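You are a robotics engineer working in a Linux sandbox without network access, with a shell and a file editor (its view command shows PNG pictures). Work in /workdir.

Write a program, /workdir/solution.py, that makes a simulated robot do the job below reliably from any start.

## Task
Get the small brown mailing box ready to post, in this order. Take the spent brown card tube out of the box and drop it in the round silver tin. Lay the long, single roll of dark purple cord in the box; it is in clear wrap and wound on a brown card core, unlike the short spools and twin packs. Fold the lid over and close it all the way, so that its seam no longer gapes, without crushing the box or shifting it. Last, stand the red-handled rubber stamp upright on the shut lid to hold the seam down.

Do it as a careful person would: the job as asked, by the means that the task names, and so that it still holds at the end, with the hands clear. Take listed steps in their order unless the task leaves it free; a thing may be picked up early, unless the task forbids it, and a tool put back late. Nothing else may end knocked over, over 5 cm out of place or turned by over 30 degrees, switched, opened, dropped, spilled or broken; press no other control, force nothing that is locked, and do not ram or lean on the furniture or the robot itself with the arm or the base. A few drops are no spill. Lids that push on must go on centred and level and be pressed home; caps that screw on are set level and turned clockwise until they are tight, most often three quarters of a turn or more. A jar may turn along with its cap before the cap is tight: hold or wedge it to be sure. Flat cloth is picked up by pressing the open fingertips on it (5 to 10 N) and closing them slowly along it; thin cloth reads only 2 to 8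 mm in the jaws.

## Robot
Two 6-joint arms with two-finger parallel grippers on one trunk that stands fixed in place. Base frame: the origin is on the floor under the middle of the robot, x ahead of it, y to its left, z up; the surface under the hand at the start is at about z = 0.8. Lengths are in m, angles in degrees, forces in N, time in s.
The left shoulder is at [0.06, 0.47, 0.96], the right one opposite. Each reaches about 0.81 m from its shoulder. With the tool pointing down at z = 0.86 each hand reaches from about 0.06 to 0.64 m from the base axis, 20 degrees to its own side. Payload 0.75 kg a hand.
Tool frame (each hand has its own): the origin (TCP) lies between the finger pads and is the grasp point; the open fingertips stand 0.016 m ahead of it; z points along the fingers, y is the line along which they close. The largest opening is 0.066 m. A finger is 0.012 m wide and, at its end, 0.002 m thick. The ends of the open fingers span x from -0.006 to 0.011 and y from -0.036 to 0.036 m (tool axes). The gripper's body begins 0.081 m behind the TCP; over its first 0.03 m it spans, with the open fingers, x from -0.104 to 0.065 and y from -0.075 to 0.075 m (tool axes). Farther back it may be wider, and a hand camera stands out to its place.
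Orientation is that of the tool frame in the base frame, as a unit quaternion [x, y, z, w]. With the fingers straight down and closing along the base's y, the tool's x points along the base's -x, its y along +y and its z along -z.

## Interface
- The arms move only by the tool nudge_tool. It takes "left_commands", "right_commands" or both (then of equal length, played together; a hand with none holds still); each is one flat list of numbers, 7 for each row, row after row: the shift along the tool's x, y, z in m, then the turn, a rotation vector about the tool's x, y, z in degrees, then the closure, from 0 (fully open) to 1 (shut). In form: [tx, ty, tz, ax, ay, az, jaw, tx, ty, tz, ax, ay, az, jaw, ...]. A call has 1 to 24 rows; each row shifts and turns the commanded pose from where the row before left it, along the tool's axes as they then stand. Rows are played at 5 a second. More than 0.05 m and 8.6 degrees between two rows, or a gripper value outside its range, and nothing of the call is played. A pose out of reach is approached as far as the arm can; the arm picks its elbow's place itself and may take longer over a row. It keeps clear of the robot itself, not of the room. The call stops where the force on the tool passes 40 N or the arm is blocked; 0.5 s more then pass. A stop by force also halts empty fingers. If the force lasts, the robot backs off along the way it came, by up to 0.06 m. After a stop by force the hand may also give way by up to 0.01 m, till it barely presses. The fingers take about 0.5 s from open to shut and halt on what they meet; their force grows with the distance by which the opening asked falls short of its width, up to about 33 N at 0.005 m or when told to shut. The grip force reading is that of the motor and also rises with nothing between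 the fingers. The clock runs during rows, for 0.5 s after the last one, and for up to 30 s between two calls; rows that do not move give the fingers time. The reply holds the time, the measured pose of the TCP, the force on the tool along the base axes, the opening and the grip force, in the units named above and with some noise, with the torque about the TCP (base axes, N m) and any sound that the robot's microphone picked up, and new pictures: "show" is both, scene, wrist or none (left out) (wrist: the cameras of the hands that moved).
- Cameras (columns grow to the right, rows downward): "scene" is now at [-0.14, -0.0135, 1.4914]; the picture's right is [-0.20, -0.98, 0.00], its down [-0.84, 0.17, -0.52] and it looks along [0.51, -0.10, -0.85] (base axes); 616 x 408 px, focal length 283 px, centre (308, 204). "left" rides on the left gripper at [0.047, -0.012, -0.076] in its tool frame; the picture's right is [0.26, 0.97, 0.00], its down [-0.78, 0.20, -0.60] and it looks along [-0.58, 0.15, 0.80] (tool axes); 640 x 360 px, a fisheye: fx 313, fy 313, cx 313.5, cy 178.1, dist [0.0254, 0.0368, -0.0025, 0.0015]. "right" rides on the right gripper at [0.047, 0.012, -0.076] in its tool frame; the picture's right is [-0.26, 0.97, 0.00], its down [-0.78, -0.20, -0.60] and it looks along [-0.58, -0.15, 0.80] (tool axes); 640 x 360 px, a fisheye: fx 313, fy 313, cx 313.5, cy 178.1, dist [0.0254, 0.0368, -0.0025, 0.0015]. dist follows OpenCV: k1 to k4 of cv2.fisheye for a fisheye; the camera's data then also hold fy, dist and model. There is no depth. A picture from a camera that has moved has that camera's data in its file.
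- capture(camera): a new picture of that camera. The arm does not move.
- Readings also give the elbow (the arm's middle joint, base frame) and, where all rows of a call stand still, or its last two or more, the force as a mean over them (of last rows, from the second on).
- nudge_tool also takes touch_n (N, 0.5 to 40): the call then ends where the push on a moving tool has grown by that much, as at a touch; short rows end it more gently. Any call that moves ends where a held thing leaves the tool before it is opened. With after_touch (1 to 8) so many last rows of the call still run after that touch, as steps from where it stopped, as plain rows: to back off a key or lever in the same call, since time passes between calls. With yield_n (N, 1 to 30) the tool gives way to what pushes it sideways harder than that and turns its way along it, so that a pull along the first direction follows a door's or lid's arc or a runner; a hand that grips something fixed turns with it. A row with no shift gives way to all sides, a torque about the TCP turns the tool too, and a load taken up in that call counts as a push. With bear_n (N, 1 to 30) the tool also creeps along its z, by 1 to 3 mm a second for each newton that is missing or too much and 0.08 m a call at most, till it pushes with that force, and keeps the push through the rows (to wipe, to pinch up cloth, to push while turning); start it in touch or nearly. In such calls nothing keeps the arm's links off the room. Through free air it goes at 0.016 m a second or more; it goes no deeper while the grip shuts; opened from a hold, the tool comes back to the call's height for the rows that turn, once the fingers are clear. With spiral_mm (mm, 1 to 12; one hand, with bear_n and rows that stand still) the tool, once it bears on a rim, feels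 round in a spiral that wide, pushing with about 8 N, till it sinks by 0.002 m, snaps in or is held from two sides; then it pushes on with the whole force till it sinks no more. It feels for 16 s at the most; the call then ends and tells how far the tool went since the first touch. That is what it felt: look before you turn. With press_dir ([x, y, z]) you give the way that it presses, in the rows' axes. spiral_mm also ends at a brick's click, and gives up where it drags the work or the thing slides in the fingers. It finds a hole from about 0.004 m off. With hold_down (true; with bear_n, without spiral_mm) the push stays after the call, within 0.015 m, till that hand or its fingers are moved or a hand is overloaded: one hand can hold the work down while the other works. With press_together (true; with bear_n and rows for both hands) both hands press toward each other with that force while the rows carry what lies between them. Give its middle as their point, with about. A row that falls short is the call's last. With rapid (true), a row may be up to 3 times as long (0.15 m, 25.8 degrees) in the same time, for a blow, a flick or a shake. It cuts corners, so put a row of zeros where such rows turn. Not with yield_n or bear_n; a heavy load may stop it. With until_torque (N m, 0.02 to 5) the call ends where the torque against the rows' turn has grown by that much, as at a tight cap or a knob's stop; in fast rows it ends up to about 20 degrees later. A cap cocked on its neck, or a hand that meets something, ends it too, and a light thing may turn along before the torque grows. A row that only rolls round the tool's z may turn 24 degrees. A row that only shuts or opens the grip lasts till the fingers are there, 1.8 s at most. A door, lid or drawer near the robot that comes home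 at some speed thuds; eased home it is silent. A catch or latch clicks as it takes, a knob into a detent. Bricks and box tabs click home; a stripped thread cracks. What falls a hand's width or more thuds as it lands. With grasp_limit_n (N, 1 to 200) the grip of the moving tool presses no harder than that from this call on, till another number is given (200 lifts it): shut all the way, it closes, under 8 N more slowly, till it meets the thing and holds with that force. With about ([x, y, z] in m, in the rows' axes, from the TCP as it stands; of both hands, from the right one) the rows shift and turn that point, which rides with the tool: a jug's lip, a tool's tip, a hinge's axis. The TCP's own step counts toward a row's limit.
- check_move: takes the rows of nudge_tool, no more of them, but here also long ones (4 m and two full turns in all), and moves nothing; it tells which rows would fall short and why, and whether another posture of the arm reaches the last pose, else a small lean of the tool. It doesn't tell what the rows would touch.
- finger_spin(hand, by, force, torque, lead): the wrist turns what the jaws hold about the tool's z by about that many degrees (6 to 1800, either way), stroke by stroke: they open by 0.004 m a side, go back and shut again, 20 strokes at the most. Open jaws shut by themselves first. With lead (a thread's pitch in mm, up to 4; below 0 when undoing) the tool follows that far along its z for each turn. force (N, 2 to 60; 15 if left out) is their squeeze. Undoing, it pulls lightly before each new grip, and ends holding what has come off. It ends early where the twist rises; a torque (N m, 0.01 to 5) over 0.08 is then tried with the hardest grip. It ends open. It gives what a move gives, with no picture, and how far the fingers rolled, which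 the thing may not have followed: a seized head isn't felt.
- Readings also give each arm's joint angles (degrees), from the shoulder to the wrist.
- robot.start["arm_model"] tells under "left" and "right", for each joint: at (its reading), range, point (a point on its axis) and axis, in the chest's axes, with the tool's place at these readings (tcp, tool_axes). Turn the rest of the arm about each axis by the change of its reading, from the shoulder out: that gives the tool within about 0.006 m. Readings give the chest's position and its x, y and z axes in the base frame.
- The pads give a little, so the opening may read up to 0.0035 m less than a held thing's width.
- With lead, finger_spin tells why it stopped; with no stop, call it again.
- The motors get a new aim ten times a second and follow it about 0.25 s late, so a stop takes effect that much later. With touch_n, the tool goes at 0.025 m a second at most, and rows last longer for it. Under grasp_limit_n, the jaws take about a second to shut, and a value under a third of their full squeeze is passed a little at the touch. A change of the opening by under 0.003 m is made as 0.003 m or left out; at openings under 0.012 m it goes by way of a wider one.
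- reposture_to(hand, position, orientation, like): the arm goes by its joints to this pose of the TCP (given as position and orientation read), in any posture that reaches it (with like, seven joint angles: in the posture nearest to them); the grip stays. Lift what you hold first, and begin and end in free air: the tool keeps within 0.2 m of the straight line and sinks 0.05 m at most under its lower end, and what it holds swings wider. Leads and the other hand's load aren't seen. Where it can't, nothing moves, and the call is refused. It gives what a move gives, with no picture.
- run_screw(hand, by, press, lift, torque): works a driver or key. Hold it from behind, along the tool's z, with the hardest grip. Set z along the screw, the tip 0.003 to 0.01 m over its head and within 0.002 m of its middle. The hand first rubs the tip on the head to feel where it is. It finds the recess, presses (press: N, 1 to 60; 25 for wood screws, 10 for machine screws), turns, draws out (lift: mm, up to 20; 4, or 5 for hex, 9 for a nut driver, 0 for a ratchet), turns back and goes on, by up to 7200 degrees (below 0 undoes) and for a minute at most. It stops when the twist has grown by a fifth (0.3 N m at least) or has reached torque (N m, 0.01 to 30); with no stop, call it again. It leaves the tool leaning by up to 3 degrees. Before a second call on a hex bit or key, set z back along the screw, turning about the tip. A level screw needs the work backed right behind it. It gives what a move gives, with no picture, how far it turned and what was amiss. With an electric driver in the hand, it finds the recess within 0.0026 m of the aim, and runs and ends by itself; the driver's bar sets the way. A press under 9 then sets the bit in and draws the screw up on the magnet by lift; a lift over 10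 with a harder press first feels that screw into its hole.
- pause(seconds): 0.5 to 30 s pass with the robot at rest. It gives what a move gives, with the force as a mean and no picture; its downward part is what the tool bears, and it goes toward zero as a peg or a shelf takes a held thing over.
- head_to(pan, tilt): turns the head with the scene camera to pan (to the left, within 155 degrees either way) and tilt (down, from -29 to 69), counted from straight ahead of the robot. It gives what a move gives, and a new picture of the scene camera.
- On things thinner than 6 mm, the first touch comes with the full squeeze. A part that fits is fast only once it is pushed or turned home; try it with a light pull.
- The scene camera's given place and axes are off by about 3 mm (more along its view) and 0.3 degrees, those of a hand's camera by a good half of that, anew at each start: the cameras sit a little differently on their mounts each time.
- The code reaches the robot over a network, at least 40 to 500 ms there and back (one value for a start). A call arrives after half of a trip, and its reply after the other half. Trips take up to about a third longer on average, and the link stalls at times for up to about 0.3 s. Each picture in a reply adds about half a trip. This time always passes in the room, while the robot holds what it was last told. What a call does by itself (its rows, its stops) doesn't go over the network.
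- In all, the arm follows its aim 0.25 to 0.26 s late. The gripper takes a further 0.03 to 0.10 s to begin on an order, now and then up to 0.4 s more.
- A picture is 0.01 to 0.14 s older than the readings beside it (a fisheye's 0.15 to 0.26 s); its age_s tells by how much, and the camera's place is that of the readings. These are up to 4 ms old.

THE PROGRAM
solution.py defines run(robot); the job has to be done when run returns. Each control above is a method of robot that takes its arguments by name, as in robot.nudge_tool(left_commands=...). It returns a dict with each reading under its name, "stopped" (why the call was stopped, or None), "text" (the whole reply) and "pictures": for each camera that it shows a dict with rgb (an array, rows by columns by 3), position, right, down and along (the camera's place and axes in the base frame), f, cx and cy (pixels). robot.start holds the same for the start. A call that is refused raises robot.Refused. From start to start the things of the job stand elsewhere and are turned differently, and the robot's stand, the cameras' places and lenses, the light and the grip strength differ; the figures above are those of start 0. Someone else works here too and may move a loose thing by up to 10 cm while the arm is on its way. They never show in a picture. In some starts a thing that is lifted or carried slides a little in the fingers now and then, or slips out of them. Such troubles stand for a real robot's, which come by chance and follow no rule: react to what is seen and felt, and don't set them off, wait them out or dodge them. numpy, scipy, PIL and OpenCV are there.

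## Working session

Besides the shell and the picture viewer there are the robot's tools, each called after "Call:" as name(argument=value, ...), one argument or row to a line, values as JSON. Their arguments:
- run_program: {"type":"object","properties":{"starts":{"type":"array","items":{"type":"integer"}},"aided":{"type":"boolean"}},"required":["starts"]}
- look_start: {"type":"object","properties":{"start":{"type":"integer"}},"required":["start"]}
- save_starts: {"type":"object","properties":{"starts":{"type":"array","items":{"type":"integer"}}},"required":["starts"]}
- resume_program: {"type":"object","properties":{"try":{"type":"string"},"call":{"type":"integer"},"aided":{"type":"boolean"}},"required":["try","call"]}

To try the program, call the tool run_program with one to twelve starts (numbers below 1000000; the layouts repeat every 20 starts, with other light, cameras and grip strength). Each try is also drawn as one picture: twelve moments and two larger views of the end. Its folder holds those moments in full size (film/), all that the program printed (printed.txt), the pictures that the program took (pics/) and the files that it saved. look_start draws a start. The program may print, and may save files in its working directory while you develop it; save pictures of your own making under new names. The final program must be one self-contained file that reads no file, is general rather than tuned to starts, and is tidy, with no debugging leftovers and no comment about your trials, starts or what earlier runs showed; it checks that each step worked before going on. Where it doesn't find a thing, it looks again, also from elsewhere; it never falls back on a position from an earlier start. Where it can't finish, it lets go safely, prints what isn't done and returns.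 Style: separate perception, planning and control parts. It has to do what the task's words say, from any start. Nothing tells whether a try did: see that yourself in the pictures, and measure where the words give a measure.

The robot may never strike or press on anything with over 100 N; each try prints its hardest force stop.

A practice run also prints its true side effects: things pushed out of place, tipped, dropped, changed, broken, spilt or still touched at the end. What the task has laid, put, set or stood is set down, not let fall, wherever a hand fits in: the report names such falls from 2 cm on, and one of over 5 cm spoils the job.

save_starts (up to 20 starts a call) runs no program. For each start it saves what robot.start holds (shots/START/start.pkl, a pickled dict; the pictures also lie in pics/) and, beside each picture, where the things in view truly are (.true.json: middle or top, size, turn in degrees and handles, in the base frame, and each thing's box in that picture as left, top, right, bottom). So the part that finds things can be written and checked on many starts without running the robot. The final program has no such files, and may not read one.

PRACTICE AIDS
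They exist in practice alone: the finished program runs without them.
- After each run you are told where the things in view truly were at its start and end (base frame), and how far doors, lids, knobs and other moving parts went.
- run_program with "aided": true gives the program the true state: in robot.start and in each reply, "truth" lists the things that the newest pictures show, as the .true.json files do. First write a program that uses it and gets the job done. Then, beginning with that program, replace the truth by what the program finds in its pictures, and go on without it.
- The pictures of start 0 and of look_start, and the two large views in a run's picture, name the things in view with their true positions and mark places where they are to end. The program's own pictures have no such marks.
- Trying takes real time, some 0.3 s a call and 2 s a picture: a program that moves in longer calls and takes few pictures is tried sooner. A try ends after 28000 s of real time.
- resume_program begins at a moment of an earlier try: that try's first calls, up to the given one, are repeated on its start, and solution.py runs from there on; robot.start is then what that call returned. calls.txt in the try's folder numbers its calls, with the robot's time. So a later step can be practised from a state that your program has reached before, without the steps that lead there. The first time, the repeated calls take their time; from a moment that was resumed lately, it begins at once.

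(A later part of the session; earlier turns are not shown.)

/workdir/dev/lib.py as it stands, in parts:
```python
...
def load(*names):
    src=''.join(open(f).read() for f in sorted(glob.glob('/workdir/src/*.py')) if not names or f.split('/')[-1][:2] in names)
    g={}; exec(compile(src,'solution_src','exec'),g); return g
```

```bash
cd /workdir && ls -la . src dev runs && cat src/00_head.py src/10_things.py
```

```text
.:
total 40
drwxr-xr-x  8 agent agent 4096 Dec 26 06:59 .
drwxr-xr-x 22 root  root  4096 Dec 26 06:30 ..
drwxr-xr-x  2 agent agent 4096 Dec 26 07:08 dev
drwxr-xr-x  2 agent agent 4096 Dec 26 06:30 pics
drwxr-xr-x 14 agent agent 4096 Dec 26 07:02 runs
drwxr-xr-x 22 agent agent 4096 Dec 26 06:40 shots
-rw-r--r--  1 agent agent 7732 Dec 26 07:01 solution.py
drwxr-xr-x  2 agent agent 4096 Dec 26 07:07 src
drwxr-xr-x  3 agent agent 4096 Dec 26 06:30 start0

dev:
total 196688
drwxr-xr-x 2 agent agent      4096 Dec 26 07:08 .
drwxr-xr-x 8 agent agent      4096 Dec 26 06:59 ..
-rw-r--r-- 1 agent agent 196304330 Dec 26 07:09 D.pkl
-rw-r--r-- 1 agent agent      1062 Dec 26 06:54 an2.py
-rw-r--r-- 1 agent agent      1718 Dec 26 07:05 an3.py
-rw-r--r-- 1 agent agent      2765 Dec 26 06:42 base.py
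-rw-r--r-- 1 agent agent      4541 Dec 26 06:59 ctl0.py
-rw-r--r-- 1 agent agent      6924 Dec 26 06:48 efit.py
-rw-r--r-- 1 agent agent      1272 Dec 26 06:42 exp1.py
-rw-r--r-- 1 agent agent      2666 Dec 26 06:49 exp2.py
-rw-r--r-- 1 agent agent      2016 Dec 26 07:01 exp3.py
-rw-r--r-- 1 agent agent      1178 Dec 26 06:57 fing.py
-rw-r--r-- 1 agent agent      1446 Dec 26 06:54 kin.py
-rw-r--r-- 1 agent agent       219 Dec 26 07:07 lib.py
-rw-r--r-- 1 agent agent   1453825 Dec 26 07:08 m.png
-rw-r--r-- 1 agent agent   3554777 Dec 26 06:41 m2.png
-rw-r--r-- 1 agent agent      1052 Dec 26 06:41 mont.py
-rw-r--r-- 1 agent agent      1175 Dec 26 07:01 rec.py
-rw-r--r-- 1 agent agent       811 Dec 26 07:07 t1.py
-rw-r--r-- 1 agent agent      2100 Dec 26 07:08 t2.py
-rw-r--r-- 1 agent agent      2890 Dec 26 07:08 t3.py
-rw-r--r-- 1 agent agent       880 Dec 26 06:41 tab.py
-rw-r--r-- 1 agent agent      2551 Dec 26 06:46 truecam.py
-rw-r--r-- 1 agent agent       705 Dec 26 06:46 truestart.py

runs:
total 56
drwxr-xr-x 14 agent agent 4096 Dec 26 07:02 .
drwxr-xr-x  8 agent agent 4096 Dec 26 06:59 ..
drwxr-xr-x  3 agent agent 4096 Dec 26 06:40 002_start1
drwxr-xr-x  4 agent agent 4096 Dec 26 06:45 003_start0
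drwxr-xr-x  4 agent agent 4096 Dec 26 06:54 004_start0
drwxr-xr-x  4 agent agent 4096 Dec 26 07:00 005_start0
drwxr-xr-x  4 agent agent 4096 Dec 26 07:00 005_start1
drwxr-xr-x  4 agent agent 4096 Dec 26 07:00 005_start15
drwxr-xr-x  4 agent agent 4096 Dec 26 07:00 005_start2
drwxr-xr-x  4 agent agent 4096 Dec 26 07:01 005_start5
drwxr-xr-x  4 agent agent 4096 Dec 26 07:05 006_start0
drwxr-xr-x  4 agent agent 4096 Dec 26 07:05 006_start1
drwxr-xr-x  4 agent agent 4096 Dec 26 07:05 006_start2
drwxr-xr-x  4 agent agent 4096 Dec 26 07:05 006_start5

src:
total 28
drwxr-xr-x 2 agent agent  4096 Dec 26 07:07 .
drwxr-xr-x 8 agent agent  4096 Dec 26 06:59 ..
-rw-r--r-- 1 agent agent  2151 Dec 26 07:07 00_head.py
-rw-r--r-- 1 agent agent  3216 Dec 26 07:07 10_things.py
-rw-r--r-- 1 agent agent 10129 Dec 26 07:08 20_see.py
"""Pack a mailing box: card tube into the tin, cord roll into the box, lid shut, stamp on top.

Perception fits the outlines of the things' shapes to the pictures, which also gives the error
of each hand's pose readings. Planning picks poses and routes that are in reach and clear of the
things. Control plays them on the soft arms. The job ties these together and checks every step.
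Lengths are in metres and angles in degrees; a pose is a pair (position, rotation matrix).
"""
import itertools
from collections import namedtuple

import cv2
import numpy as np
from scipy.optimize import least_squares
from scipy.spatial.transform import Rotation

# ======================================================================== geometry

TABLE = 0.8
UP = np.array([0.0, 0.0, 1.0])


def turn(axes, degrees):
    return Rotation.from_euler(axes, degrees, degrees=True).as_matrix()


def rotation(vector):
    return cv2.Rodrigues(np.radians(vector, dtype=float))[0]


def rotation_vector(matrix):
    return Rotation.from_matrix(matrix).as_rotvec(degrees=True)


def unit(vectors):
    return vectors / (np.linalg.norm(vectors, axis=-1, keepdims=True) + 1e-12)


def attitude(yaw, lean=0.0, side=0.0):
    """Tool axes with the fingers down, then tipped ahead by lean and to the left by side."""
    return turn("ZYX", [yaw, -lean, side]) @ np.diag([-1.0, 1.0, -1.0])


def between(start, end, step, degrees):
    """Poses on the straight way to end, at most step and degrees apart; start is left out."""
    shift, twist = end[0] - start[0], rotation_vector(start[1].T @ end[1])
    count = int(max(1, np.ceil(np.linalg.norm(shift) / step), np.ceil(np.linalg.norm(twist) / degrees)))
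    return [(start[0] + shift * k / count, start[1] @ rotation(twist * k / count)) for k in range(1, count + 1)]


def cuboid(xs, ys, zs):
    return np.array(list(itertools.product(xs, ys, zs)), float)


def lathe(profile, count=32):
    """Points of a body of revolution about z, from (radius, height) pairs."""
    angles = np.linspace(0, 2 * np.pi, count, endpoint=False)
    return np.array([[r * np.cos(a), r * np.sin(a), z] for r, z in profile for a in angles])


# ======================================================================== the things

# A tone is a weighted sum of the logarithms of red, green and blue. It is higher inside a part
# than around it, by about 1 across a clear edge, whatever the exposure and the colour cast.
KRAFT = np.array([0.6, 0.0, -1.0]) / 0.3
DEEP_BROWN = np.array([0.75, 0.0, -1.0]) / 0.3
RED = np.array([1.0, -1.0, 0.0]) / 0.7
DARK = np.array([-1.0, -1.0, -1.0]) / 2.0
PURPLE = np.array([-0.5, -0.5, 1.0]) / 0.45
STEEL = np.array([-1.0, 0.0, 0.85]) / 0.25
SHADE = np.array([-1.0, -1.0, -1.0]) / 0.7

# A convex part: its corner points, its tone, and the thing's other parts that hide its outline.
Part = namedtuple("Part", "points tone hidden_by")


class Thing:
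    """A known shape in a state (x, y, z, yaw, pitch); spread is how far off each number may be."""

    PARTS = ()

    def __init__(self, x, y, z=TABLE, yaw=0.0, pitch=0.0):
        self.state = np.array([x, y, z, yaw, pitch], float)
        self.spread = np.array([0.005, 0.005, 0.0, 0.0, 0.0])

    def pose(self, state=None):
        state = self.state if state is None else state
        return state[:3], rotation([0, 0, state[3]]) @ rotation([0, state[4], 0])

    def place(self, points, state=None):
        position, axes = self.pose(state)
        return position + np.asarray(points) @ axes.T

    def corners(self, state=None):
        return [self.place(part.points, state) for part in self.PARTS]


class Box(Thing):
    """Its x runs from the hinge to the seam, and its pitch is the angle of the lid."""

    DEPTH, WIDTH, HEIGHT, FLOOR = 0.104, 0.14, 0.042, 0.004
    HINGE = np.array([-0.052, 0.0, 0.043])
    PARTS = (Part(cuboid((-0.052, 0.052), (-0.07, 0.07), (0, HEIGHT)), KRAFT, (1, 2)),
             Part(cuboid((0, 0.104), (-0.07, 0.07), (-0.001, 0.001)), KRAFT, (0, 2)),
             Part(cuboid((0.099, 0.1), (-0.061, 0.061), (-0.024, 0)), KRAFT, (0, 1)))

    def pose(self, state=None):
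        state = self.state if state is None else state
        return state[:3], rotation([0, 0, state[3]])

    def on_lid(self, points, state=None):
        angle = (self.state if state is None else state)[4]
        return self.place(self.HINGE + np.asarray(points) @ rotation([0, -angle, 0]).T, state)

    def corners(self, state=None):
        body, lid, flap = (part.points for part in self.PARTS)
        return [self.place(body, state), self.on_lid(lid, state), self.on_lid(flap, state)]


class Tube(Thing):
    RADIUS, LENGTH = 0.0115, 0.042
    PARTS = (Part(lathe([(RADIUS, -LENGTH / 2), (RADIUS, LENGTH / 2)]), DEEP_BROWN, ()),)


class Tin(Thing):
    RADIUS, HEIGHT = 0.036, 0.05
    PARTS = (Part(lathe([(RADIUS - 0.001, HEIGHT)]), STEEL, ()),
             Part(lathe([(RADIUS, 0), (RADIUS, HEIGHT)]), SHADE, ()))


class Roll(Thing):
    RADIUS, LENGTH = 0.015, 0.09
    PARTS = (Part(lathe([(RADIUS, -LENGTH / 2), (RADIUS, LENGTH / 2)]), PURPLE, ()),)


class Stamp(Thing):
    PARTS = (Part(lathe([(0.007, 0.045), (0.014, 0.066), (0.013, 0.072), (0.009, 0.078)]), RED, (1,)),
             Part(lathe([(0.008, 0.024), (0.007, 0.045)]), RED, (0,)),
             Part(cuboid((-0.015, 0.015), (-0.031, 0.031), (0.003, 0.024)), DARK, (0, 1)))
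```

```bash
cd /workdir && cat src/20_see.py dev/ctl0.py dev/rec.py dev/lib.py
```

```text
# ======================================================================== perception

BLADE = np.array([[x, y, z] for x, thick, z in ((-0.002, 0.002, 0.018), (0.007, 0.002, 0.018),
                                                (-0.012, 0.022, -0.06), (0.023, 0.022, -0.04)) for y in (0, thick)])
ROOT = cuboid((-0.006, 0.028), (0, 0.023), (-0.08, -0.046))


def finger_points(width, count=5):
    """Points all over each convex piece of the two fingers, in the tool frame."""
    pieces = [np.concatenate([np.linspace(a, b, count) for a, b in itertools.combinations(corners, 2)])
              for corners in (BLADE, ROOT)]
    return [(piece + [0, width / 2, 0]) * [1, sign, 1] for piece in pieces for sign in (1, -1)]


class View:
    """A picture and its camera.

    The camera's error (a rotation vector about the pivot, then a shift) is what has to be added
    to its given pose; spread tells how far off that error may be.
    """

    def __init__(self, picture):
        self.colour = cv2.GaussianBlur(picture["rgb"].astype(np.float32), (0, 0), 0.7)
        self.logs = np.log(self.colour + 8)
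        self.axes = Rotation.from_matrix(np.array([picture[k] for k in ("right", "down", "along")]).T).as_matrix()
        self.position = self.pivot = np.array(picture["position"], float)
        self.focal, self.centre = picture["f"], np.array([picture["cx"], picture["cy"]]) - 0.5
        self.fisheye = picture.get("dist")
        self.error, self.spread = np.zeros(6), np.zeros(6)
        self.open = np.zeros(self.logs.shape[:2], np.uint8)
        self.open[3:-3, 3:-3] = 1

    def camera(self, error=None):
        error = self.error if error is None else error
        twist = rotation(error[:3])
        return self.pivot + twist @ (self.position - self.pivot) + error[3:], twist @ self.axes

    def project(self, points, error=None):
        position, axes = self.camera(error)
        local = (points - position) @ axes
        if self.fisheye is None:
            return self.centre + self.focal * local[..., :2] / local[..., 2:]
        radius = np.linalg.norm(local[..., :2], axis=-1, keepdims=True) + 1e-12
        angle = np.arctan2(radius, local[..., 2:])
        bend = 1 + sum(k * np.minimum(angle, 1.5) ** (2 * i + 2) for i, k in enumerate(self.fisheye))
        return self.centre + self.focal * angle * bend * local[..., :2] / radius

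    def mask_fingers(self, tool, width):
        for points in finger_points(width):
            pixels = self.project(tool[0] + points @ tool[1].T, np.zeros(6))
            hull = cv2.convexHull(np.round(pixels).astype(np.int32))
            cv2.fillConvexPoly(self.open, hull, 0)
            cv2.polylines(self.open, [hull], True, 0, 18)

    def sample(self, image, pixels, border=cv2.BORDER_REPLICATE):
        """The image's values at an array of pixel places."""
        flat = pixels.reshape(-1, pixels.shape[-2], 2).astype(np.float32)
        return cv2.remap(image, flat, None, cv2.INTER_LINEAR, borderMode=border).reshape(
            pixels.shape[:-1] + image.shape[2:])

    def sees(self, pixels):
        return self.sample(self.open, pixels, cv2.BORDER_CONSTANT) > 0


class Outline:
    """Points along a thing's outline in a view, each tied to two corners of its shape."""

    def __init__(self, view, thing, spacing=3.0):
        self.thing = thing
        eye = view.camera()[0]
        corners = thing.corners()
        ahead = unit(unit(np.concatenate(corners) - eye).mean(0))
        across = unit(np.cross(ahead, view.axes[:, 1]))
        frame = np.array([across, np.cross(ahead, across), ahead]).T

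        def flatten(points):
            local = (points - eye) @ frame
            return local[:, :2] / np.maximum(local[:, 2:], 1e-3) * view.focal

        flats = [flatten(points) for points in corners]
        hulls = [cv2.convexHull(flat.astype(np.float32), returnPoints=False).ravel() for flat in flats]
        first, second, share, parts, offset = [], [], [], [], 0
        for index, (part, points, hull) in enumerate(zip(thing.PARTS, corners, hulls)):
            a, b = hull, np.roll(hull, -1)
            pixels = view.project(points)
            ends = np.r_[0, np.cumsum(np.linalg.norm(pixels[b] - pixels[a], axis=1) + 1e-6)]
            places = np.arange(0.5, ends[-1] / spacing) * spacing
            edge = np.searchsorted(ends, places) - 1
            a, b, along = a[edge], b[edge], (places - ends[edge]) / np.diff(ends)[edge]
            flat = flatten(points[a] + along[:, None] * (points[b] - points[a]))
            shown = np.ones(len(a), bool)
            for other in part.hidden_by:
                ring = flats[other][hulls[other]].astype(np.float32)
                shown &= [cv2.pointPolygonTest(ring, (float(x), float(y)), True) < -1 for x, y in flat]
            first += list(offset + a[shown])
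            second += list(offset + b[shown])
            share += list(along[shown])
            parts += [index] * shown.sum()
            offset += len(points)
        self.first, self.second, self.share = np.array(first), np.array(second), np.array(share)[:, None]
        self.parts = np.array(parts)
        self.tones = np.array([part.tone for part in thing.PARTS])[self.parts]
        self.pixels = view.project(self.points())
        tangents = unit(view.project(self.points(slide=0.01)) - self.pixels)
        self.normals = tangents[:, ::-1] * [1, -1]

    def points(self, state=None, slide=0.0):
        corners = np.concatenate(self.thing.corners(state))
        return corners[self.first] + (self.share + slide) * (corners[self.second] - corners[self.first])

    def steps(self, view, shifts, gap):
        """The fall of the tone across the outline, for each shift of it in the picture."""
        pixels = self.pixels + shifts[:, None]
        inner, outer = pixels - gap * self.normals, pixels + gap * self.normals
        falls = ((view.sample(view.logs, inner) - view.sample(view.logs, outer)) * self.tones).sum(-1)
        return np.clip(falls, -0.3, 1) * (view.sees(inner) & view.sees(outer))

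    def find_edges(self, view, reach):
        """For each point: how far out along its normal the picture has the edge, and how clearly."""
        offsets = np.arange(-reach - 3, reach + 3.01, 0.5)
        pixels = self.pixels[:, None] + offsets[:, None] * self.normals[:, None]
        tone = np.einsum("nkc,nc->nk", view.sample(view.logs, pixels), self.tones)
        shown = view.sees(pixels)
        falls = ((tone[:, :-6] - tone[:, 6:]) * (shown[:, :-6] & shown[:, 6:]))[:, 3:-3]
        best = (np.sqrt(falls.clip(0)) * np.exp(-0.5 * (offsets[6:-6] / (reach + 1)) ** 2)).argmax(1)
        rows = np.arange(len(best))[:, None]
        colour = view.sample(view.colour, pixels)[rows, best[:, None] + np.arange(2, 11)]
        slopes = np.einsum("nkc,nc->nk", np.diff(colour, axis=1), colour[:, -1] - colour[:, 0]).clip(0) ** 2
        middle = (slopes * np.arange(-1.75, 2, 0.5)).sum(1) / (slopes.sum(1) + 1e-9)
        return offsets[best + 6] + middle, falls[rows[:, 0], best].clip(0, 1)


def softened(gaps, softness):
    """Residuals whose squares add up to the Cauchy loss, so that stray edges count for little."""
    return np.sign(gaps) * softness * np.sqrt(np.log1p((gaps / softness) ** 2))


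def adjust(view, matches, priors, softness):
    """Move the things and the camera so that the outlines meet their targets in the picture."""
    owners = [(view.error, view.spread)] + [(m[0].thing.state, m[0].thing.spread) for m in matches]
    spreads = np.concatenate([spread for _, spread in owners])
    free = spreads > 0
    cuts = np.cumsum([len(spread) for _, spread in owners])[:-1]

    def unpack(numbers):
        values = priors.copy()
        values[free] += numbers * spreads[free]
        return np.split(values, cuts)

    def misfit(numbers):
        error, *states = unpack(numbers)
        gaps = [weights * softened(((view.project(outline.points(state), error) - targets)
                                    * outline.normals).sum(1), softness)
                for (outline, targets, weights), state in zip(matches, states)]
        return np.concatenate(gaps + [numbers])

    now = (np.concatenate([value for value, _ in owners]) - priors)[free] / spreads[free]
    for (value, _), new in zip(owners, unpack(least_squares(misfit, now, max_nfev=12).x)):
        value[:] = new


def grid(reach, step):
    """Offsets on a square grid, up to reach from its middle."""
    line = np.arange(-(reach // step), reach // step + 1) * step
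    points = np.array(list(itertools.product(line, line)), float)
    return points[np.linalg.norm(points, axis=1) <= reach + step / 2]


def priors_of(view, things):
    return np.concatenate([view.error] + [thing.state for thing in things])


def slide_onto(view, thing, reach, priors):
    """Slide the thing's outline to where the picture shows it best; returns how well it does there."""
    outline = Outline(view, thing, 6.0)
    step = max(1.0, reach / 12)
    shifts = grid(reach, step)
    scores = outline.steps(view, shifts, 1 + step).mean(1)
    targets = outline.pixels + shifts[scores.argmax()]
    adjust(view, [(outline, targets, np.full(len(targets), 0.3))], priors, 10.0)
    return scores.max()


def refine(view, things, priors, reaches=(8, 5, 3, 2)):
    """Fit the things' outlines to the edges near them; returns the share of each that has an edge."""
    for reach in reaches:
        matches = []
        for thing in things:
            outline = Outline(view, thing)
            offsets, clearness = outline.find_edges(view, reach)
            weights = 2.5 * clearness * (clearness > 0.15) / np.sqrt(max(clearness.sum(), 20) / 20)
            matches.append((outline, outline.pixels + offsets[:, None] * outline.normals, weights))
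        adjust(view, matches, priors, reach / 4)
    return [support(view, thing) for thing in things]


def support(view, thing):
    outline = Outline(view, thing)
    shown = view.sees(outline.pixels)
    offsets, clearness = outline.find_edges(view, 2)
    return ((clearness > 0.25) & (abs(offsets) < 1.5) & shown).sum() / max(shown.sum(), 0.35 * len(shown))


import pickle
import cv2
import numpy as np
from scipy.spatial.transform import Rotation

def turn(axis, degrees):
    return Rotation.from_euler(axis, degrees, degrees=True).as_matrix()

STRAIGHT_DOWN = np.diag([-1.0, 1.0, -1.0])
def attitude(yaw, lean=0.0, side=0.0):
    return Rotation.from_euler("ZYX", [yaw, -lean, side], degrees=True).as_matrix() @ STRAIGHT_DOWN

class Kinematics:
    FLANGE = np.array([[0.0, 0.0, 1.0], [0.0, 1.0, 0.0], [-1.0, 0.0, 0.0]])
    def __init__(self, start, side):
        model = start["arm_model"][side]
        shoulder, elbow, wrist = np.array(model["point"])[[1, 3, 5]]
        self.shoulder = shoulder + start["chest position"]
        self.upper = np.linalg.norm(elbow - shoulder)
        self.fore = np.linalg.norm(wrist - elbow)
        self.hand = np.linalg.norm(model["tcp"] - wrist)
    def joints(self, p, R):
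        span = p - self.hand * R[:, 2] - self.shoulder
        far = min(np.linalg.norm(span), self.upper + self.fore - 1e-3)
        a, b = self.upper, self.fore
        waist = np.arctan2(span[1], span[0])
        rise = np.arctan2(span[2], np.hypot(*span[:2])) + np.arccos((a * a + far * far - b * b) / (2 * a * far))
        elbow = np.arccos((far * far - a * a - b * b) / (2 * a * b))
        forearm = Rotation.from_euler("ZY", [waist, elbow - rise]).as_matrix()
        wrist = Rotation.from_matrix(forearm.T @ R @ self.FLANGE.T).as_euler("XYX")
        return np.degrees([waist, -rise, elbow, *wrist])
    def pose(self, q):
        upper = turn("ZY", q[:2]); forearm = upper @ turn("y", q[2])
        R = forearm @ turn("XYX", q[3:]) @ self.FLANGE
        return self.shoulder + self.upper * upper[:, 0] + self.fore * forearm[:, 0] + self.hand * R[:, 2], R
    def span(self, p, R):
        return np.linalg.norm(p - self.hand * R[:, 2] - self.shoulder)

def between(a, b, step, degrees):
    rv = Rotation.from_matrix(a[1].T @ b[1]).as_rotvec()
    n = int(max(1, np.ceil(np.linalg.norm(b[0] - a[0]) / step), np.ceil(np.degrees(np.linalg.norm(rv)) / degrees)))
    return [(a[0] + (b[0] - a[0]) * k / n, a[1] @ Rotation.from_rotvec(rv * k / n).as_matrix()) for k in range(1, n + 1)]

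class Arm:
    PLAY = np.array([0.2, 0.7, 0.55, 0.2, 0.2, 0.25])
    def __init__(self, robot, side):
        self.robot, self.side = robot, side
        self.kin = Kinematics(robot.start, side)
        self.jaw = 0.0
        self.reply = robot.start
        self.aim = self.kin.joints(*self.read())
        self.heading = np.zeros(6); self.bias = np.zeros(6)
    def read(self):
        return np.array(self.reply[self.side + "_position"]), Rotation.from_quat(self.reply[self.side + "_orientation"]).as_matrix()
    def follow(self, poses, rest=0, show="none", free=True, **options):
        q = self.kin.joints(*self.read()); p0, R0 = self.kin.pose(self.aim); rows = []
        for pose in poses:
            goal = self.kin.joints(*pose)
            self.heading = np.clip(self.heading + (goal - q) / 0.15, -1, 1)
            q = goal
            self.aim = goal + self.bias + self.PLAY * self.heading
            for p, R in between((p0, R0), self.kin.pose(self.aim), 0.049, 8.4):
                rows.append([*(R0.T @ (p - p0)), *Rotation.from_matrix(R0.T @ R).as_rotvec(degrees=True), self.jaw]); p0, R0 = p, R
        rows += [[0] * 6 + [self.jaw]] * rest
        for k in range(0, len(rows), 24):
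            self.reply = self.robot.nudge_tool(**{self.side + "_commands": np.ravel(rows[k:k + 24]).astype(float).tolist()}, show=show if k + 24 >= len(rows) else "none", **options)
            if self.reply["stopped"]:
                self.aim = self.kin.joints(*self.read()); self.heading[:] = 0; self.bias[:] = 0
                return False
        if free and poses:
            self.bias = np.clip(self.bias + 0.7 * (q - self.kin.joints(*self.read())), -2, 2)
        return True
    def go(self, p, R, step=0.03, **kw):
        p = np.array(p, float)
        ok = self.follow(between(self.read(), (p, R), step, 7), **kw)
        q, Q = self.read()
        print(self.side, p.round(3), 'span %.3f' % self.kin.span(p, R), 'err', ((q - p) * 1000).round(1), Rotation.from_matrix(Q @ R.T).as_rotvec(degrees=True).round(1), 'bias', self.bias.round(1), 'F', self.reply[self.side + '_force'], self.reply['stopped'] or '')
        return ok
    def grip(self, jaw, **kw):
        self.jaw = jaw; self.follow([], rest=kw.pop('rest', 1), **kw)
        print(self.side, 'grip', jaw, self.reply[self.side + '_width'], self.reply[self.side + '_finger_force'], self.reply['stopped'] or '')


class _Recorder:
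    def __init__(self, robot):
        self._r = robot; self.start = robot.start; self.Refused = robot.Refused; self.log = []
        self._add('start', {}, robot.start)
    def _add(self, name, kw, s):
        d = {k: v for k, v in s.items() if k not in ('pictures',)}
        d['pictures'] = {c: dict(p) for c, p in s.get('pictures', {}).items()}
        d['call'] = (name, kw); self.log.append(d)
    def __getattr__(self, name):
        f = getattr(self._r, name)
        def g(**kw):
            s = f(**kw); self._add(name, kw, s); return s
        return g
_run = run
def run(robot):
    import pickle, traceback
    np.set_printoptions(suppress=True, linewidth=200)
    r = _Recorder(robot); globals()['REC'] = r
    import io, contextlib
    buf = io.StringIO(); tb = None
    with contextlib.redirect_stdout(buf):
        try: _run(r)
        except Exception: tb = traceback.format_exc()
    open('out.txt', 'w').write(buf.getvalue() + (tb or ''))
    print('\n'.join(l[:200] for l in buf.getvalue().splitlines() if not l.startswith(('left', 'right', ' ', '#')))[-900:])
    if tb: print(tb[-500:])
    pickle.dump(r.log, open('log.pkl', 'wb'))
import glob
def load(*names):
    src=''.join(open(f).read() for f in sorted(glob.glob('/workdir/src/*.py')) if not names or f.split('/')[-1][:2] in names)
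    g={}; exec(compile(src,'solution_src','exec'),g); return g
```

```bash
cd /workdir && cat dev/t1.py dev/t3.py dev/mont.py dev/exp3.py
```

```text
import sys,pickle; sys.path.insert(0,'dev')
from lib import load; globals().update(load('00','10','20'))
def hview(s,h):
    v=View(s['pictures'][h]); tool=(np.array(s[h+'_position']),Rotation.from_quat(s[h+'_orientation']).as_matrix())
    v.pivot=tool[0]; v.tool=tool; v.mask_fingers(tool,s[h+'_width']); return v
if __name__=='__main__':
    log=pickle.load(open('runs/006_start1/log.pkl','rb'))
    ims=[]
    S=[(s,h) for s in log for h in('left','right') if h in s['pictures']]
    for s,h in [S[0],S[1],S[-2],S[-1]]:
        v=hview(s,h); im=s['pictures'][h]['rgb'][...,::-1].copy(); c,_=cv2.findContours(v.open,cv2.RETR_LIST,cv2.CHAIN_APPROX_NONE); cv2.drawContours(im,c,-1,(0,255,0)); ims.append(im); print(s[h+'_width'])
    cv2.imwrite('dev/m.png',np.vstack([np.hstack(ims[:2]),np.hstack(ims[2:])]))
import sys,pickle,time; sys.path.insert(0,'dev')
from t1 import *
from ctl0 import Kinematics
np.set_printoptions(suppress=True,linewidth=200)
def truths(s):
    T={t['name']:t for t in s['truth'] if 'size' in t and 'centre' in t}; o={}
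    l=[t for t in s['truth'] if t['name']=='mailing box lid'][0]
    c=T['kraft mailing box']['centre']; o['box']=Box(c[0],c[1],.8,T['kraft mailing box']['yaw']-90,l['now'])
    o['tube']=Tube(*T['spent card core']['centre']); o['tin']=Tin(*T['scrap tin']['centre'][:2])
    t=T['rubber stamp']; o['stamp']=Stamp(*t['centre'][:2],.8,t['yaw']+90)
    t=T['wrapped purple cone']; o['roll']=Roll(*t['centre'],t['yaw']+90,90)
    for t in o.values(): t.spread[:]=0
    return o
def draw(v,things,rgb,z=2):
    im=cv2.resize(rgb[...,::-1],None,fx=z,fy=z,interpolation=cv2.INTER_CUBIC)
    for t in things:
        o=Outline(v,t,4); sh=v.sees(o.pixels)
        for q,s_ in zip(o.pixels,sh): cv2.circle(im,tuple(np.round(((q+.5)*z-.5)*4).astype(int)),3,(0,255,0) if s_ else (0,0,255),-1,cv2.LINE_AA,2)
    return im
def calib(v,things):
    best=None
    for roll in range(-8,9,4):
        v.error=np.r_[v.tool[1][:,2]*roll,0,0,0]; v.spread=np.array([3,3,3,.005,.005,.005]); pr=priors_of(v,things[:1])
        sc=slide_onto(v,things[0],36,pr)
        if best is None or sc>best[0]: best=(sc,v.error.copy())
    v.error=best[1]; pr=priors_of(v,things); pr[:6]=0; v.spread=np.array([4,4,4,.01,.01,.01])
    refine(v,things[:1],pr[:11],(10,8,5)); return refine(v,things,pr)
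if __name__=='__main__':
  ims=[]
  for run in sys.argv[1:]:
    log=pickle.load(open(run+'/log.pkl','rb')); T=truths(log[0]); c=T['box'].state
    for h in('right','left'):
        K=Kinematics(log[0],h); rows=[]
        V=[s for s in log[1:] if h in s['pictures'] and abs(s[h+'_position'][1]-c[1])<.135 and s[h+'_position'][2]>.905 and s[h+'_position'][0]>.38][:9]
        for s in V:
            v=hview(s,h); t0=time.time(); q=calib(v,[T['box'],T['tube']]); 
            rows.append((K.joints(*v.tool),v.tool,v.error.copy(),q,time.time()-t0)); ims.append(draw(v,T.values(),s['pictures'][h]['rgb']))
        A=[];b=[]
        good=[r for r in rows if min(r[3])>.6]
        for q,(tcp,Rt),x,*_ in good:
            A.append(np.array([np.r_[Rotation.from_matrix(K.pose(q+e)[1]@Rt.T).as_rotvec(degrees=True),K.pose(q+e)[0]-tcp] for e in np.eye(6)*.01]).T/.01); b.append(x)
        w=np.tile([2,2,2,500,500,500],len(good)); A=np.vstack(A); b=np.concatenate(b)
        o=np.linalg.lstsq(A*w[:,None],b*w,rcond=None)[0]; r=(b-A@o).reshape(-1,6)
        print(run,h,len(good),len(rows),'offsets',o.round(1),'rms',r[:,:3].std(0).round(2),(1e3*np.sqrt((r[:,3:]**2).mean(0))).round(1))
        if run in sys.argv[1:3]:
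          for q,_,x,sup,dt in rows: print('   ',q.round(0),'rot',x[:3].round(1),'tcp',(x[3:]*1e3).round(1),np.round(sup,2),round(dt,1))
  pickle.dump(ims,open('dev/D.pkl','wb'))
import sys,cv2,numpy as np
def mont(files,cols,scale=1,crop=None,label=True):
    ims=[]
    for f in files:
        im=cv2.imread(f)
        if crop: im=im[crop[1]:crop[3],crop[0]:crop[2]]
        im=cv2.resize(im,None,fx=scale,fy=scale,interpolation=cv2.INTER_CUBIC if scale>1 else cv2.INTER_AREA)
        if label: cv2.putText(im,'/'.join(f.split('/')[-3:]).replace('pics/',''),(3,14),0,0.45,(0,255,255),1)
        ims.append(im)
    h=max(i.shape[0] for i in ims); w=max(i.shape[1] for i in ims)
    ims=[cv2.copyMakeBorder(i,0,h-i.shape[0],0,w-i.shape[1],0) for i in ims]
    while len(ims)%cols: ims.append(np.zeros_like(ims[0]))
    return np.vstack([np.hstack(ims[i:i+cols]) for i in range(0,len(ims),cols)])
if __name__=='__main__':
    import argparse
    a=argparse.ArgumentParser(); a.add_argument('out'); a.add_argument('files',nargs='+'); a.add_argument('-c',type=int,default=2); a.add_argument('-s',type=float,default=1); a.add_argument('--crop',type=int,nargs=4)
    a=a.parse_args()
    cv2.imwrite(a.out,mont(a.files,a.c,a.s,a.crop))
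def truth(s, name):
    return [t for t in s['truth'] if t['name'] == name and 'centre' in t][0]
def run(robot):
    L, R = Arm(robot, 'left'), Arm(robot, 'right')
    L.go([0.22, 0.45, 1.05], attitude(0)); R.go([0.22, -0.45, 1.05], attitude(0))
    robot.head_to(pan=0, tilt=52); s = robot.start
    b = np.array(truth(s, 'kraft mailing box')['centre']); b[2] = 0
    st = np.array(truth(s, 'rubber stamp')['centre']); tin = np.array(truth(s, 'scrap tin')['centre']); ro = np.array(truth(s, 'wrapped purple cone')['centre'])
    for A, g in ((R, 1), (L, -1)):
        A.go(b + [0.0, -0.2 * g, 1.0], attitude(70 * g, 25))
        for d, yaw, lean, side in [([0.02, -0.12, 0.97], 90, 20, 0), ([0.02, -0.10, 0.93], 90, 30, 0), ([0.02, -0.12, 0.92], 90, 45, 0), ([0.03, -0.12, 0.94], 115, 30, 0),
                                   ([0.0, -0.13, 0.95], 60, 20, -10), ([0.04, -0.11, 0.99], 60, 15, -15), ([0.05, -0.10, 0.96], 140, 25, 20), ([0.02, -0.06, 1.0], 20, 0, -30), ([0.02, -0.10, 0.93], 90, 30, 0)]:
            p = b + np.array(d) * [1, g, 1]; Q = attitude(yaw * g, lean, -side * g)
            if A.kin.span(p, Q) > 0.595: print('skip', d); continue
            A.go(p, Q, rest=2, show='wrist')
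        A.go(b + [0.0, -0.2 * g, 1.0], attitude(70 * g, 25))
        if g == 1:
            for c, back, lean in ((st, 0.08, 35), (st, 0.035, 55), (tin, 0.08, 30)):
                yaw = np.degrees(np.arctan2(c[1] + 0.47, c[0] - 0.06)); Q = attitude(yaw, lean)
                p = np.r_[c[:2], 0.885] - Q[:, 2] * back
                A.go(np.r_[p[:2], 0.97], Q); A.go(p, Q, rest=2, show='wrist'); A.go(np.r_[p[:2], 0.97], Q)
        else:
            for back, yaw, lean in ((0.12, 0, 15), (0.06, 0, 15), (0.06, -70, 25)):
                Q = attitude(yaw, lean); A.go(ro - Q[:, 2] * back, Q, rest=2, show='wrist')
            A.jaw = 0.5; A.go(ro - Q[:, 2] * .15, Q, rest=2, show='wrist')
            A.jaw = 1; A.go(ro - Q[:, 2] * .16, Q, rest=4, show='wrist')
        A.go([0.22, -0.45 * g, 1.05], attitude(0))
```

```bash
cd /workdir && python3 -c "
import pickle,cv2,numpy as np
ims=pickle.load(open('dev/D.pkl','rb')); print(len(ims),ims[0].shape)
sel=[ims[i] for i in (1,4,6,7)]
cv2.imwrite('dev/m.png',cv2.resize(np.vstack([np.hstack(sel[:2]),np.hstack(sel[2:])]),None,fx=.75,fy=.75,interpolation=cv2.INTER_AREA))
"; rm dev/D.pkl; cat shots/0/pics/000_scene.true.json | head -c 3500
```

```text
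71 (720, 1280, 3)
{"time_s": 0.0, "things": [{"name": "spent card core", "centre": [0.39, 0.0, 0.825], "size": [0.023, 0.023, 0.042], "yaw": -90.0, "tilt": 0, "foot_top_z": [0.804, 0.846]}, {"name": "scrap tin", "top": [0.449, -0.274, 0.804], "size": [0.049, 0.049], "yaw": -103.0}, {"name": "wrapped purple cone", "centre": [0.444, 0.176, 0.815], "size": [0.046, 0.033, 0.108], "yaw": -90.0, "tilt": 91, "foot_top_z": [0.798, 0.833], "box": [201, 157, 218, 188]}, {"name": "mailing box", "top": [0.39, 0.0, 0.804], "size": [0.134, 0.098], "yaw": 90.0}, {"name": "mailing box lid", "centre": [0.318, 0.0, 0.901], "handles": [[0.31, 0.0, 0.946]], "moves": "turns", "axis": [0.0, -1.0, 0.0], "pivot": [0.338, 0.0, 0.843], "now": 110.0, "shut_open": [0.0, 115.0], "box": [237, 160, 294, 187]}, {"name": "rubber stamp", "centre": [0.276, -0.201, 0.839], "size": [0.062, 0.03, 0.078], "yaw": -111.0, "tilt": 0, "foot_top_z": [0.8, 0.878], "handles": [[0.276, -0.201, 0.86]], "box": [331, 179, 354, 202]}, {"name": "mailing box top", "top": [0.314, 0.0, 0.905], "size": [0.12, 0.07], "yaw": 90.0}, {"name": "kraft mailing box", "centre": [0.39, 0.0, 0.821], "size": [0.14, 0.104, 0.042], "yaw": 90.0, "tilt": 0, "foot_top_z": [0.8, 0.842], "box": [241, 152, 294, 195]}, {"name": "scrap tin", "centre": [0.449, -0.274, 0.825], "size": [0.072, 0.072, 0.05], "yaw": -103.0, "tilt": 0, "foot_top_z": [0.8, 0.85], "box": [339, 130, 364, 158]}, {"name": "bench scale tare button", "centre": [0.544, -0.255, 0.819], "handles": [[0.544, -0.255, 0.821]], "moves": "slides", "axis": [0.0, 0.0, -1.0], "now": -0.0, "shut_open": [0.0, 0.002]}, {"name": "whale-fall blue cord spool", "centre": [0.603, 0.089, 0.922], "size": [0.029, 0.029, 0.044], "yaw": -90.0, "tilt": 40, "foot_top_z": [0.895, 0.948]}, {"name": "prussian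 blue cord spool", "centre": [0.603, 0.118, 0.922], "size": [0.029, 0.029, 0.044], "yaw": -90.0, "tilt": 40, "foot_top_z": [0.895, 0.948]}, {"name": "jade blue cord spool", "centre": [0.603, 0.059, 0.922], "size": [0.029, 0.029, 0.044], "yaw": -90.0, "tilt": 40, "foot_top_z": [0.895, 0.948]}, {"name": "iceland blue cord spool", "centre": [0.603, 0.148, 0.922], "size": [0.029, 0.029, 0.044], "yaw": -90.0, "tilt": 40, "foot_top_z": [0.895, 0.948]}, {"name": "navy twin pack", "centre": [0.562, -0.06, 0.814], "size": [0.029, 0.029, 0.089], "yaw": -93.0, "tilt": 90, "foot_top_z": [0.8, 0.829], "box": [273, 118, 287, 145]}, {"name": "kraft sample tray", "centre": [0.62, 0.08, 0.944], "size": [0.173, 0.105, 0.038], "yaw": -90.0, "tilt": 50, "foot_top_z": [0.892, 0.997], "box": [208, 69, 258, 108]}]}
```

View /workdir/dev/m.png

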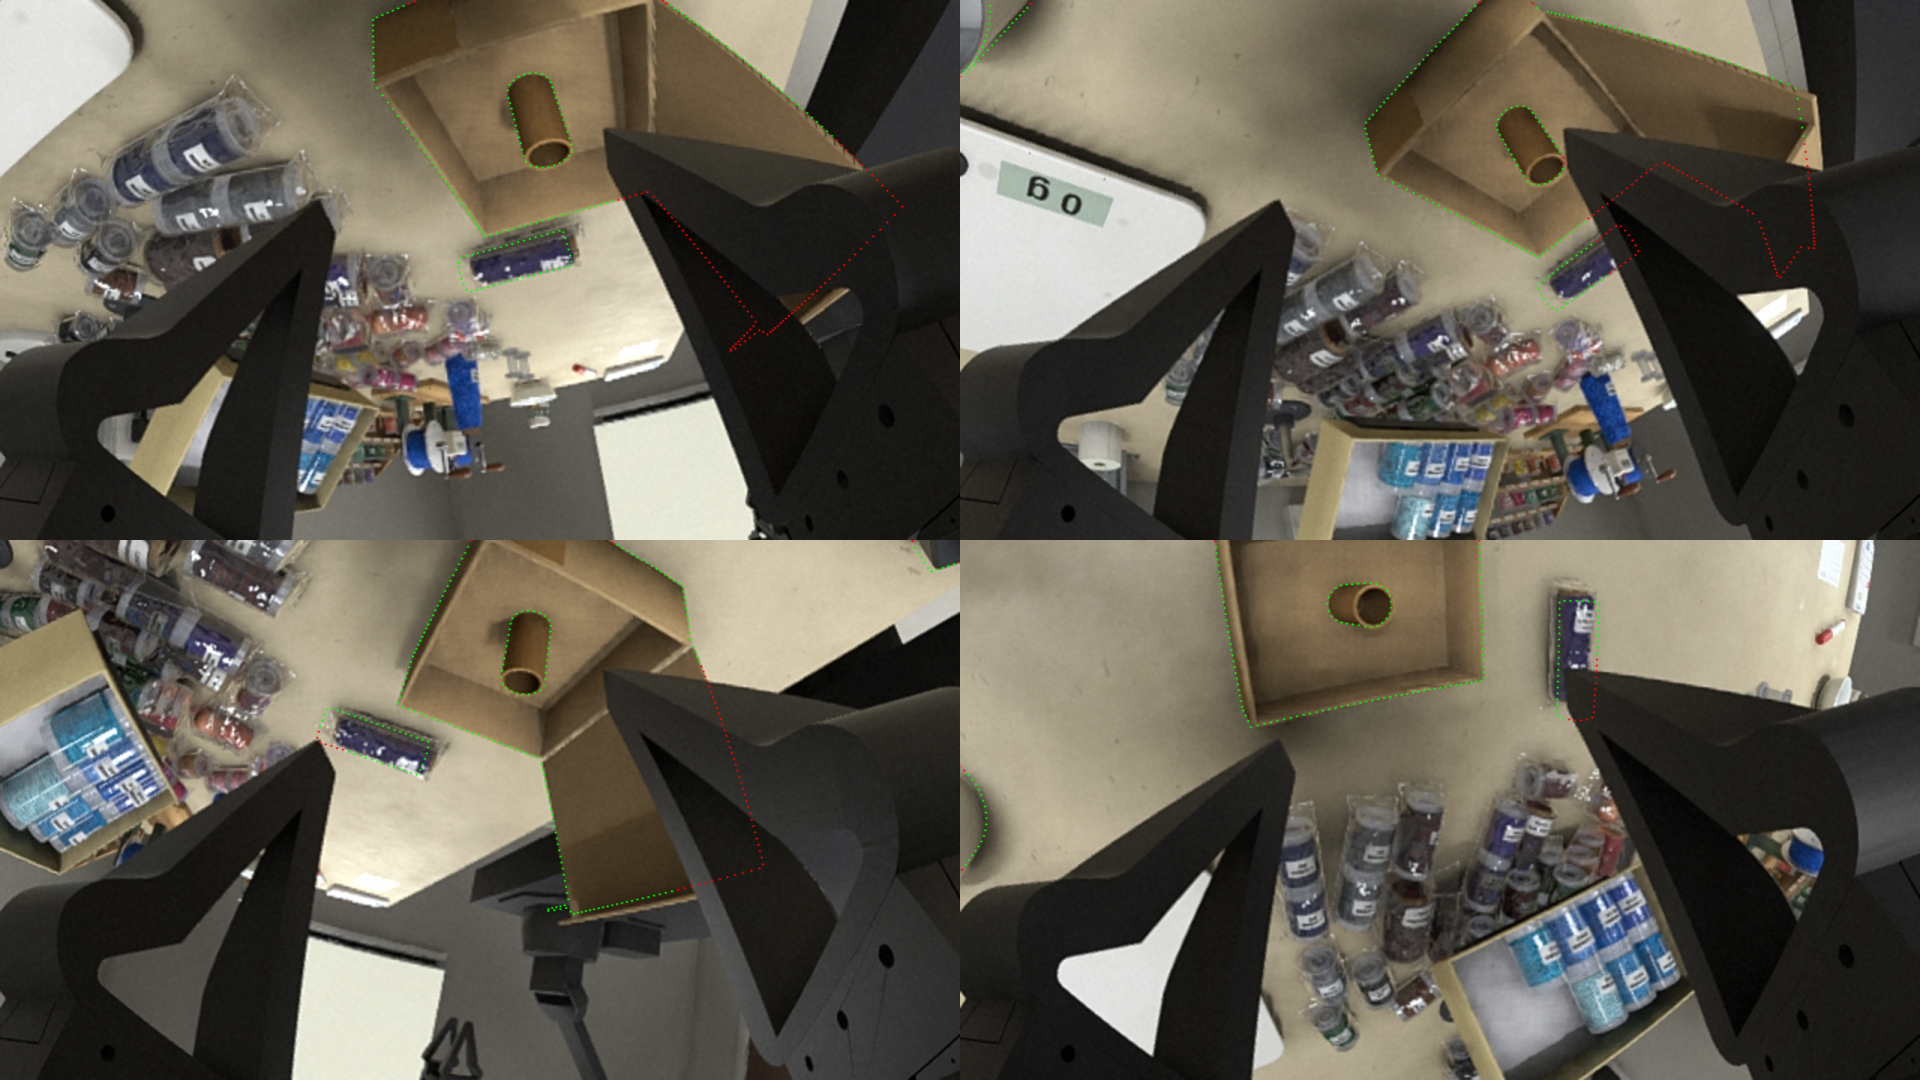

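```bash
cd /workdir && ls runs/003_start0/pics/*.png | wc -l; python3 - <<'E'
import pickle,cv2,numpy as np
log=pickle.load(open('runs/003_start0/log.pkl','rb'))
ims=[]
for i,s in enumerate(log):
    for h in('left','right'):
        if h in s['pictures'] and i>0:
            im=s['pictures'][h]['rgb'][...,::-1].copy(); cv2.putText(im,f"{i} {h} {np.round(s[h+'_position'],2)}",(5,350),0,.6,(0,255,255),2); ims.append(cv2.resize(im,None,fx=.7,fy=.7,interpolation=cv2.INTER_AREA))
print(len(ims))
ims=ims[:16]
while len(ims)%4: ims.append(ims[0]*0)
cv2.imwrite('dev/m.png',np.vstack([np.hstack(ims[i:i+4]) for i in range(0,len(ims),4)]))
E
```

```text
28
21
```

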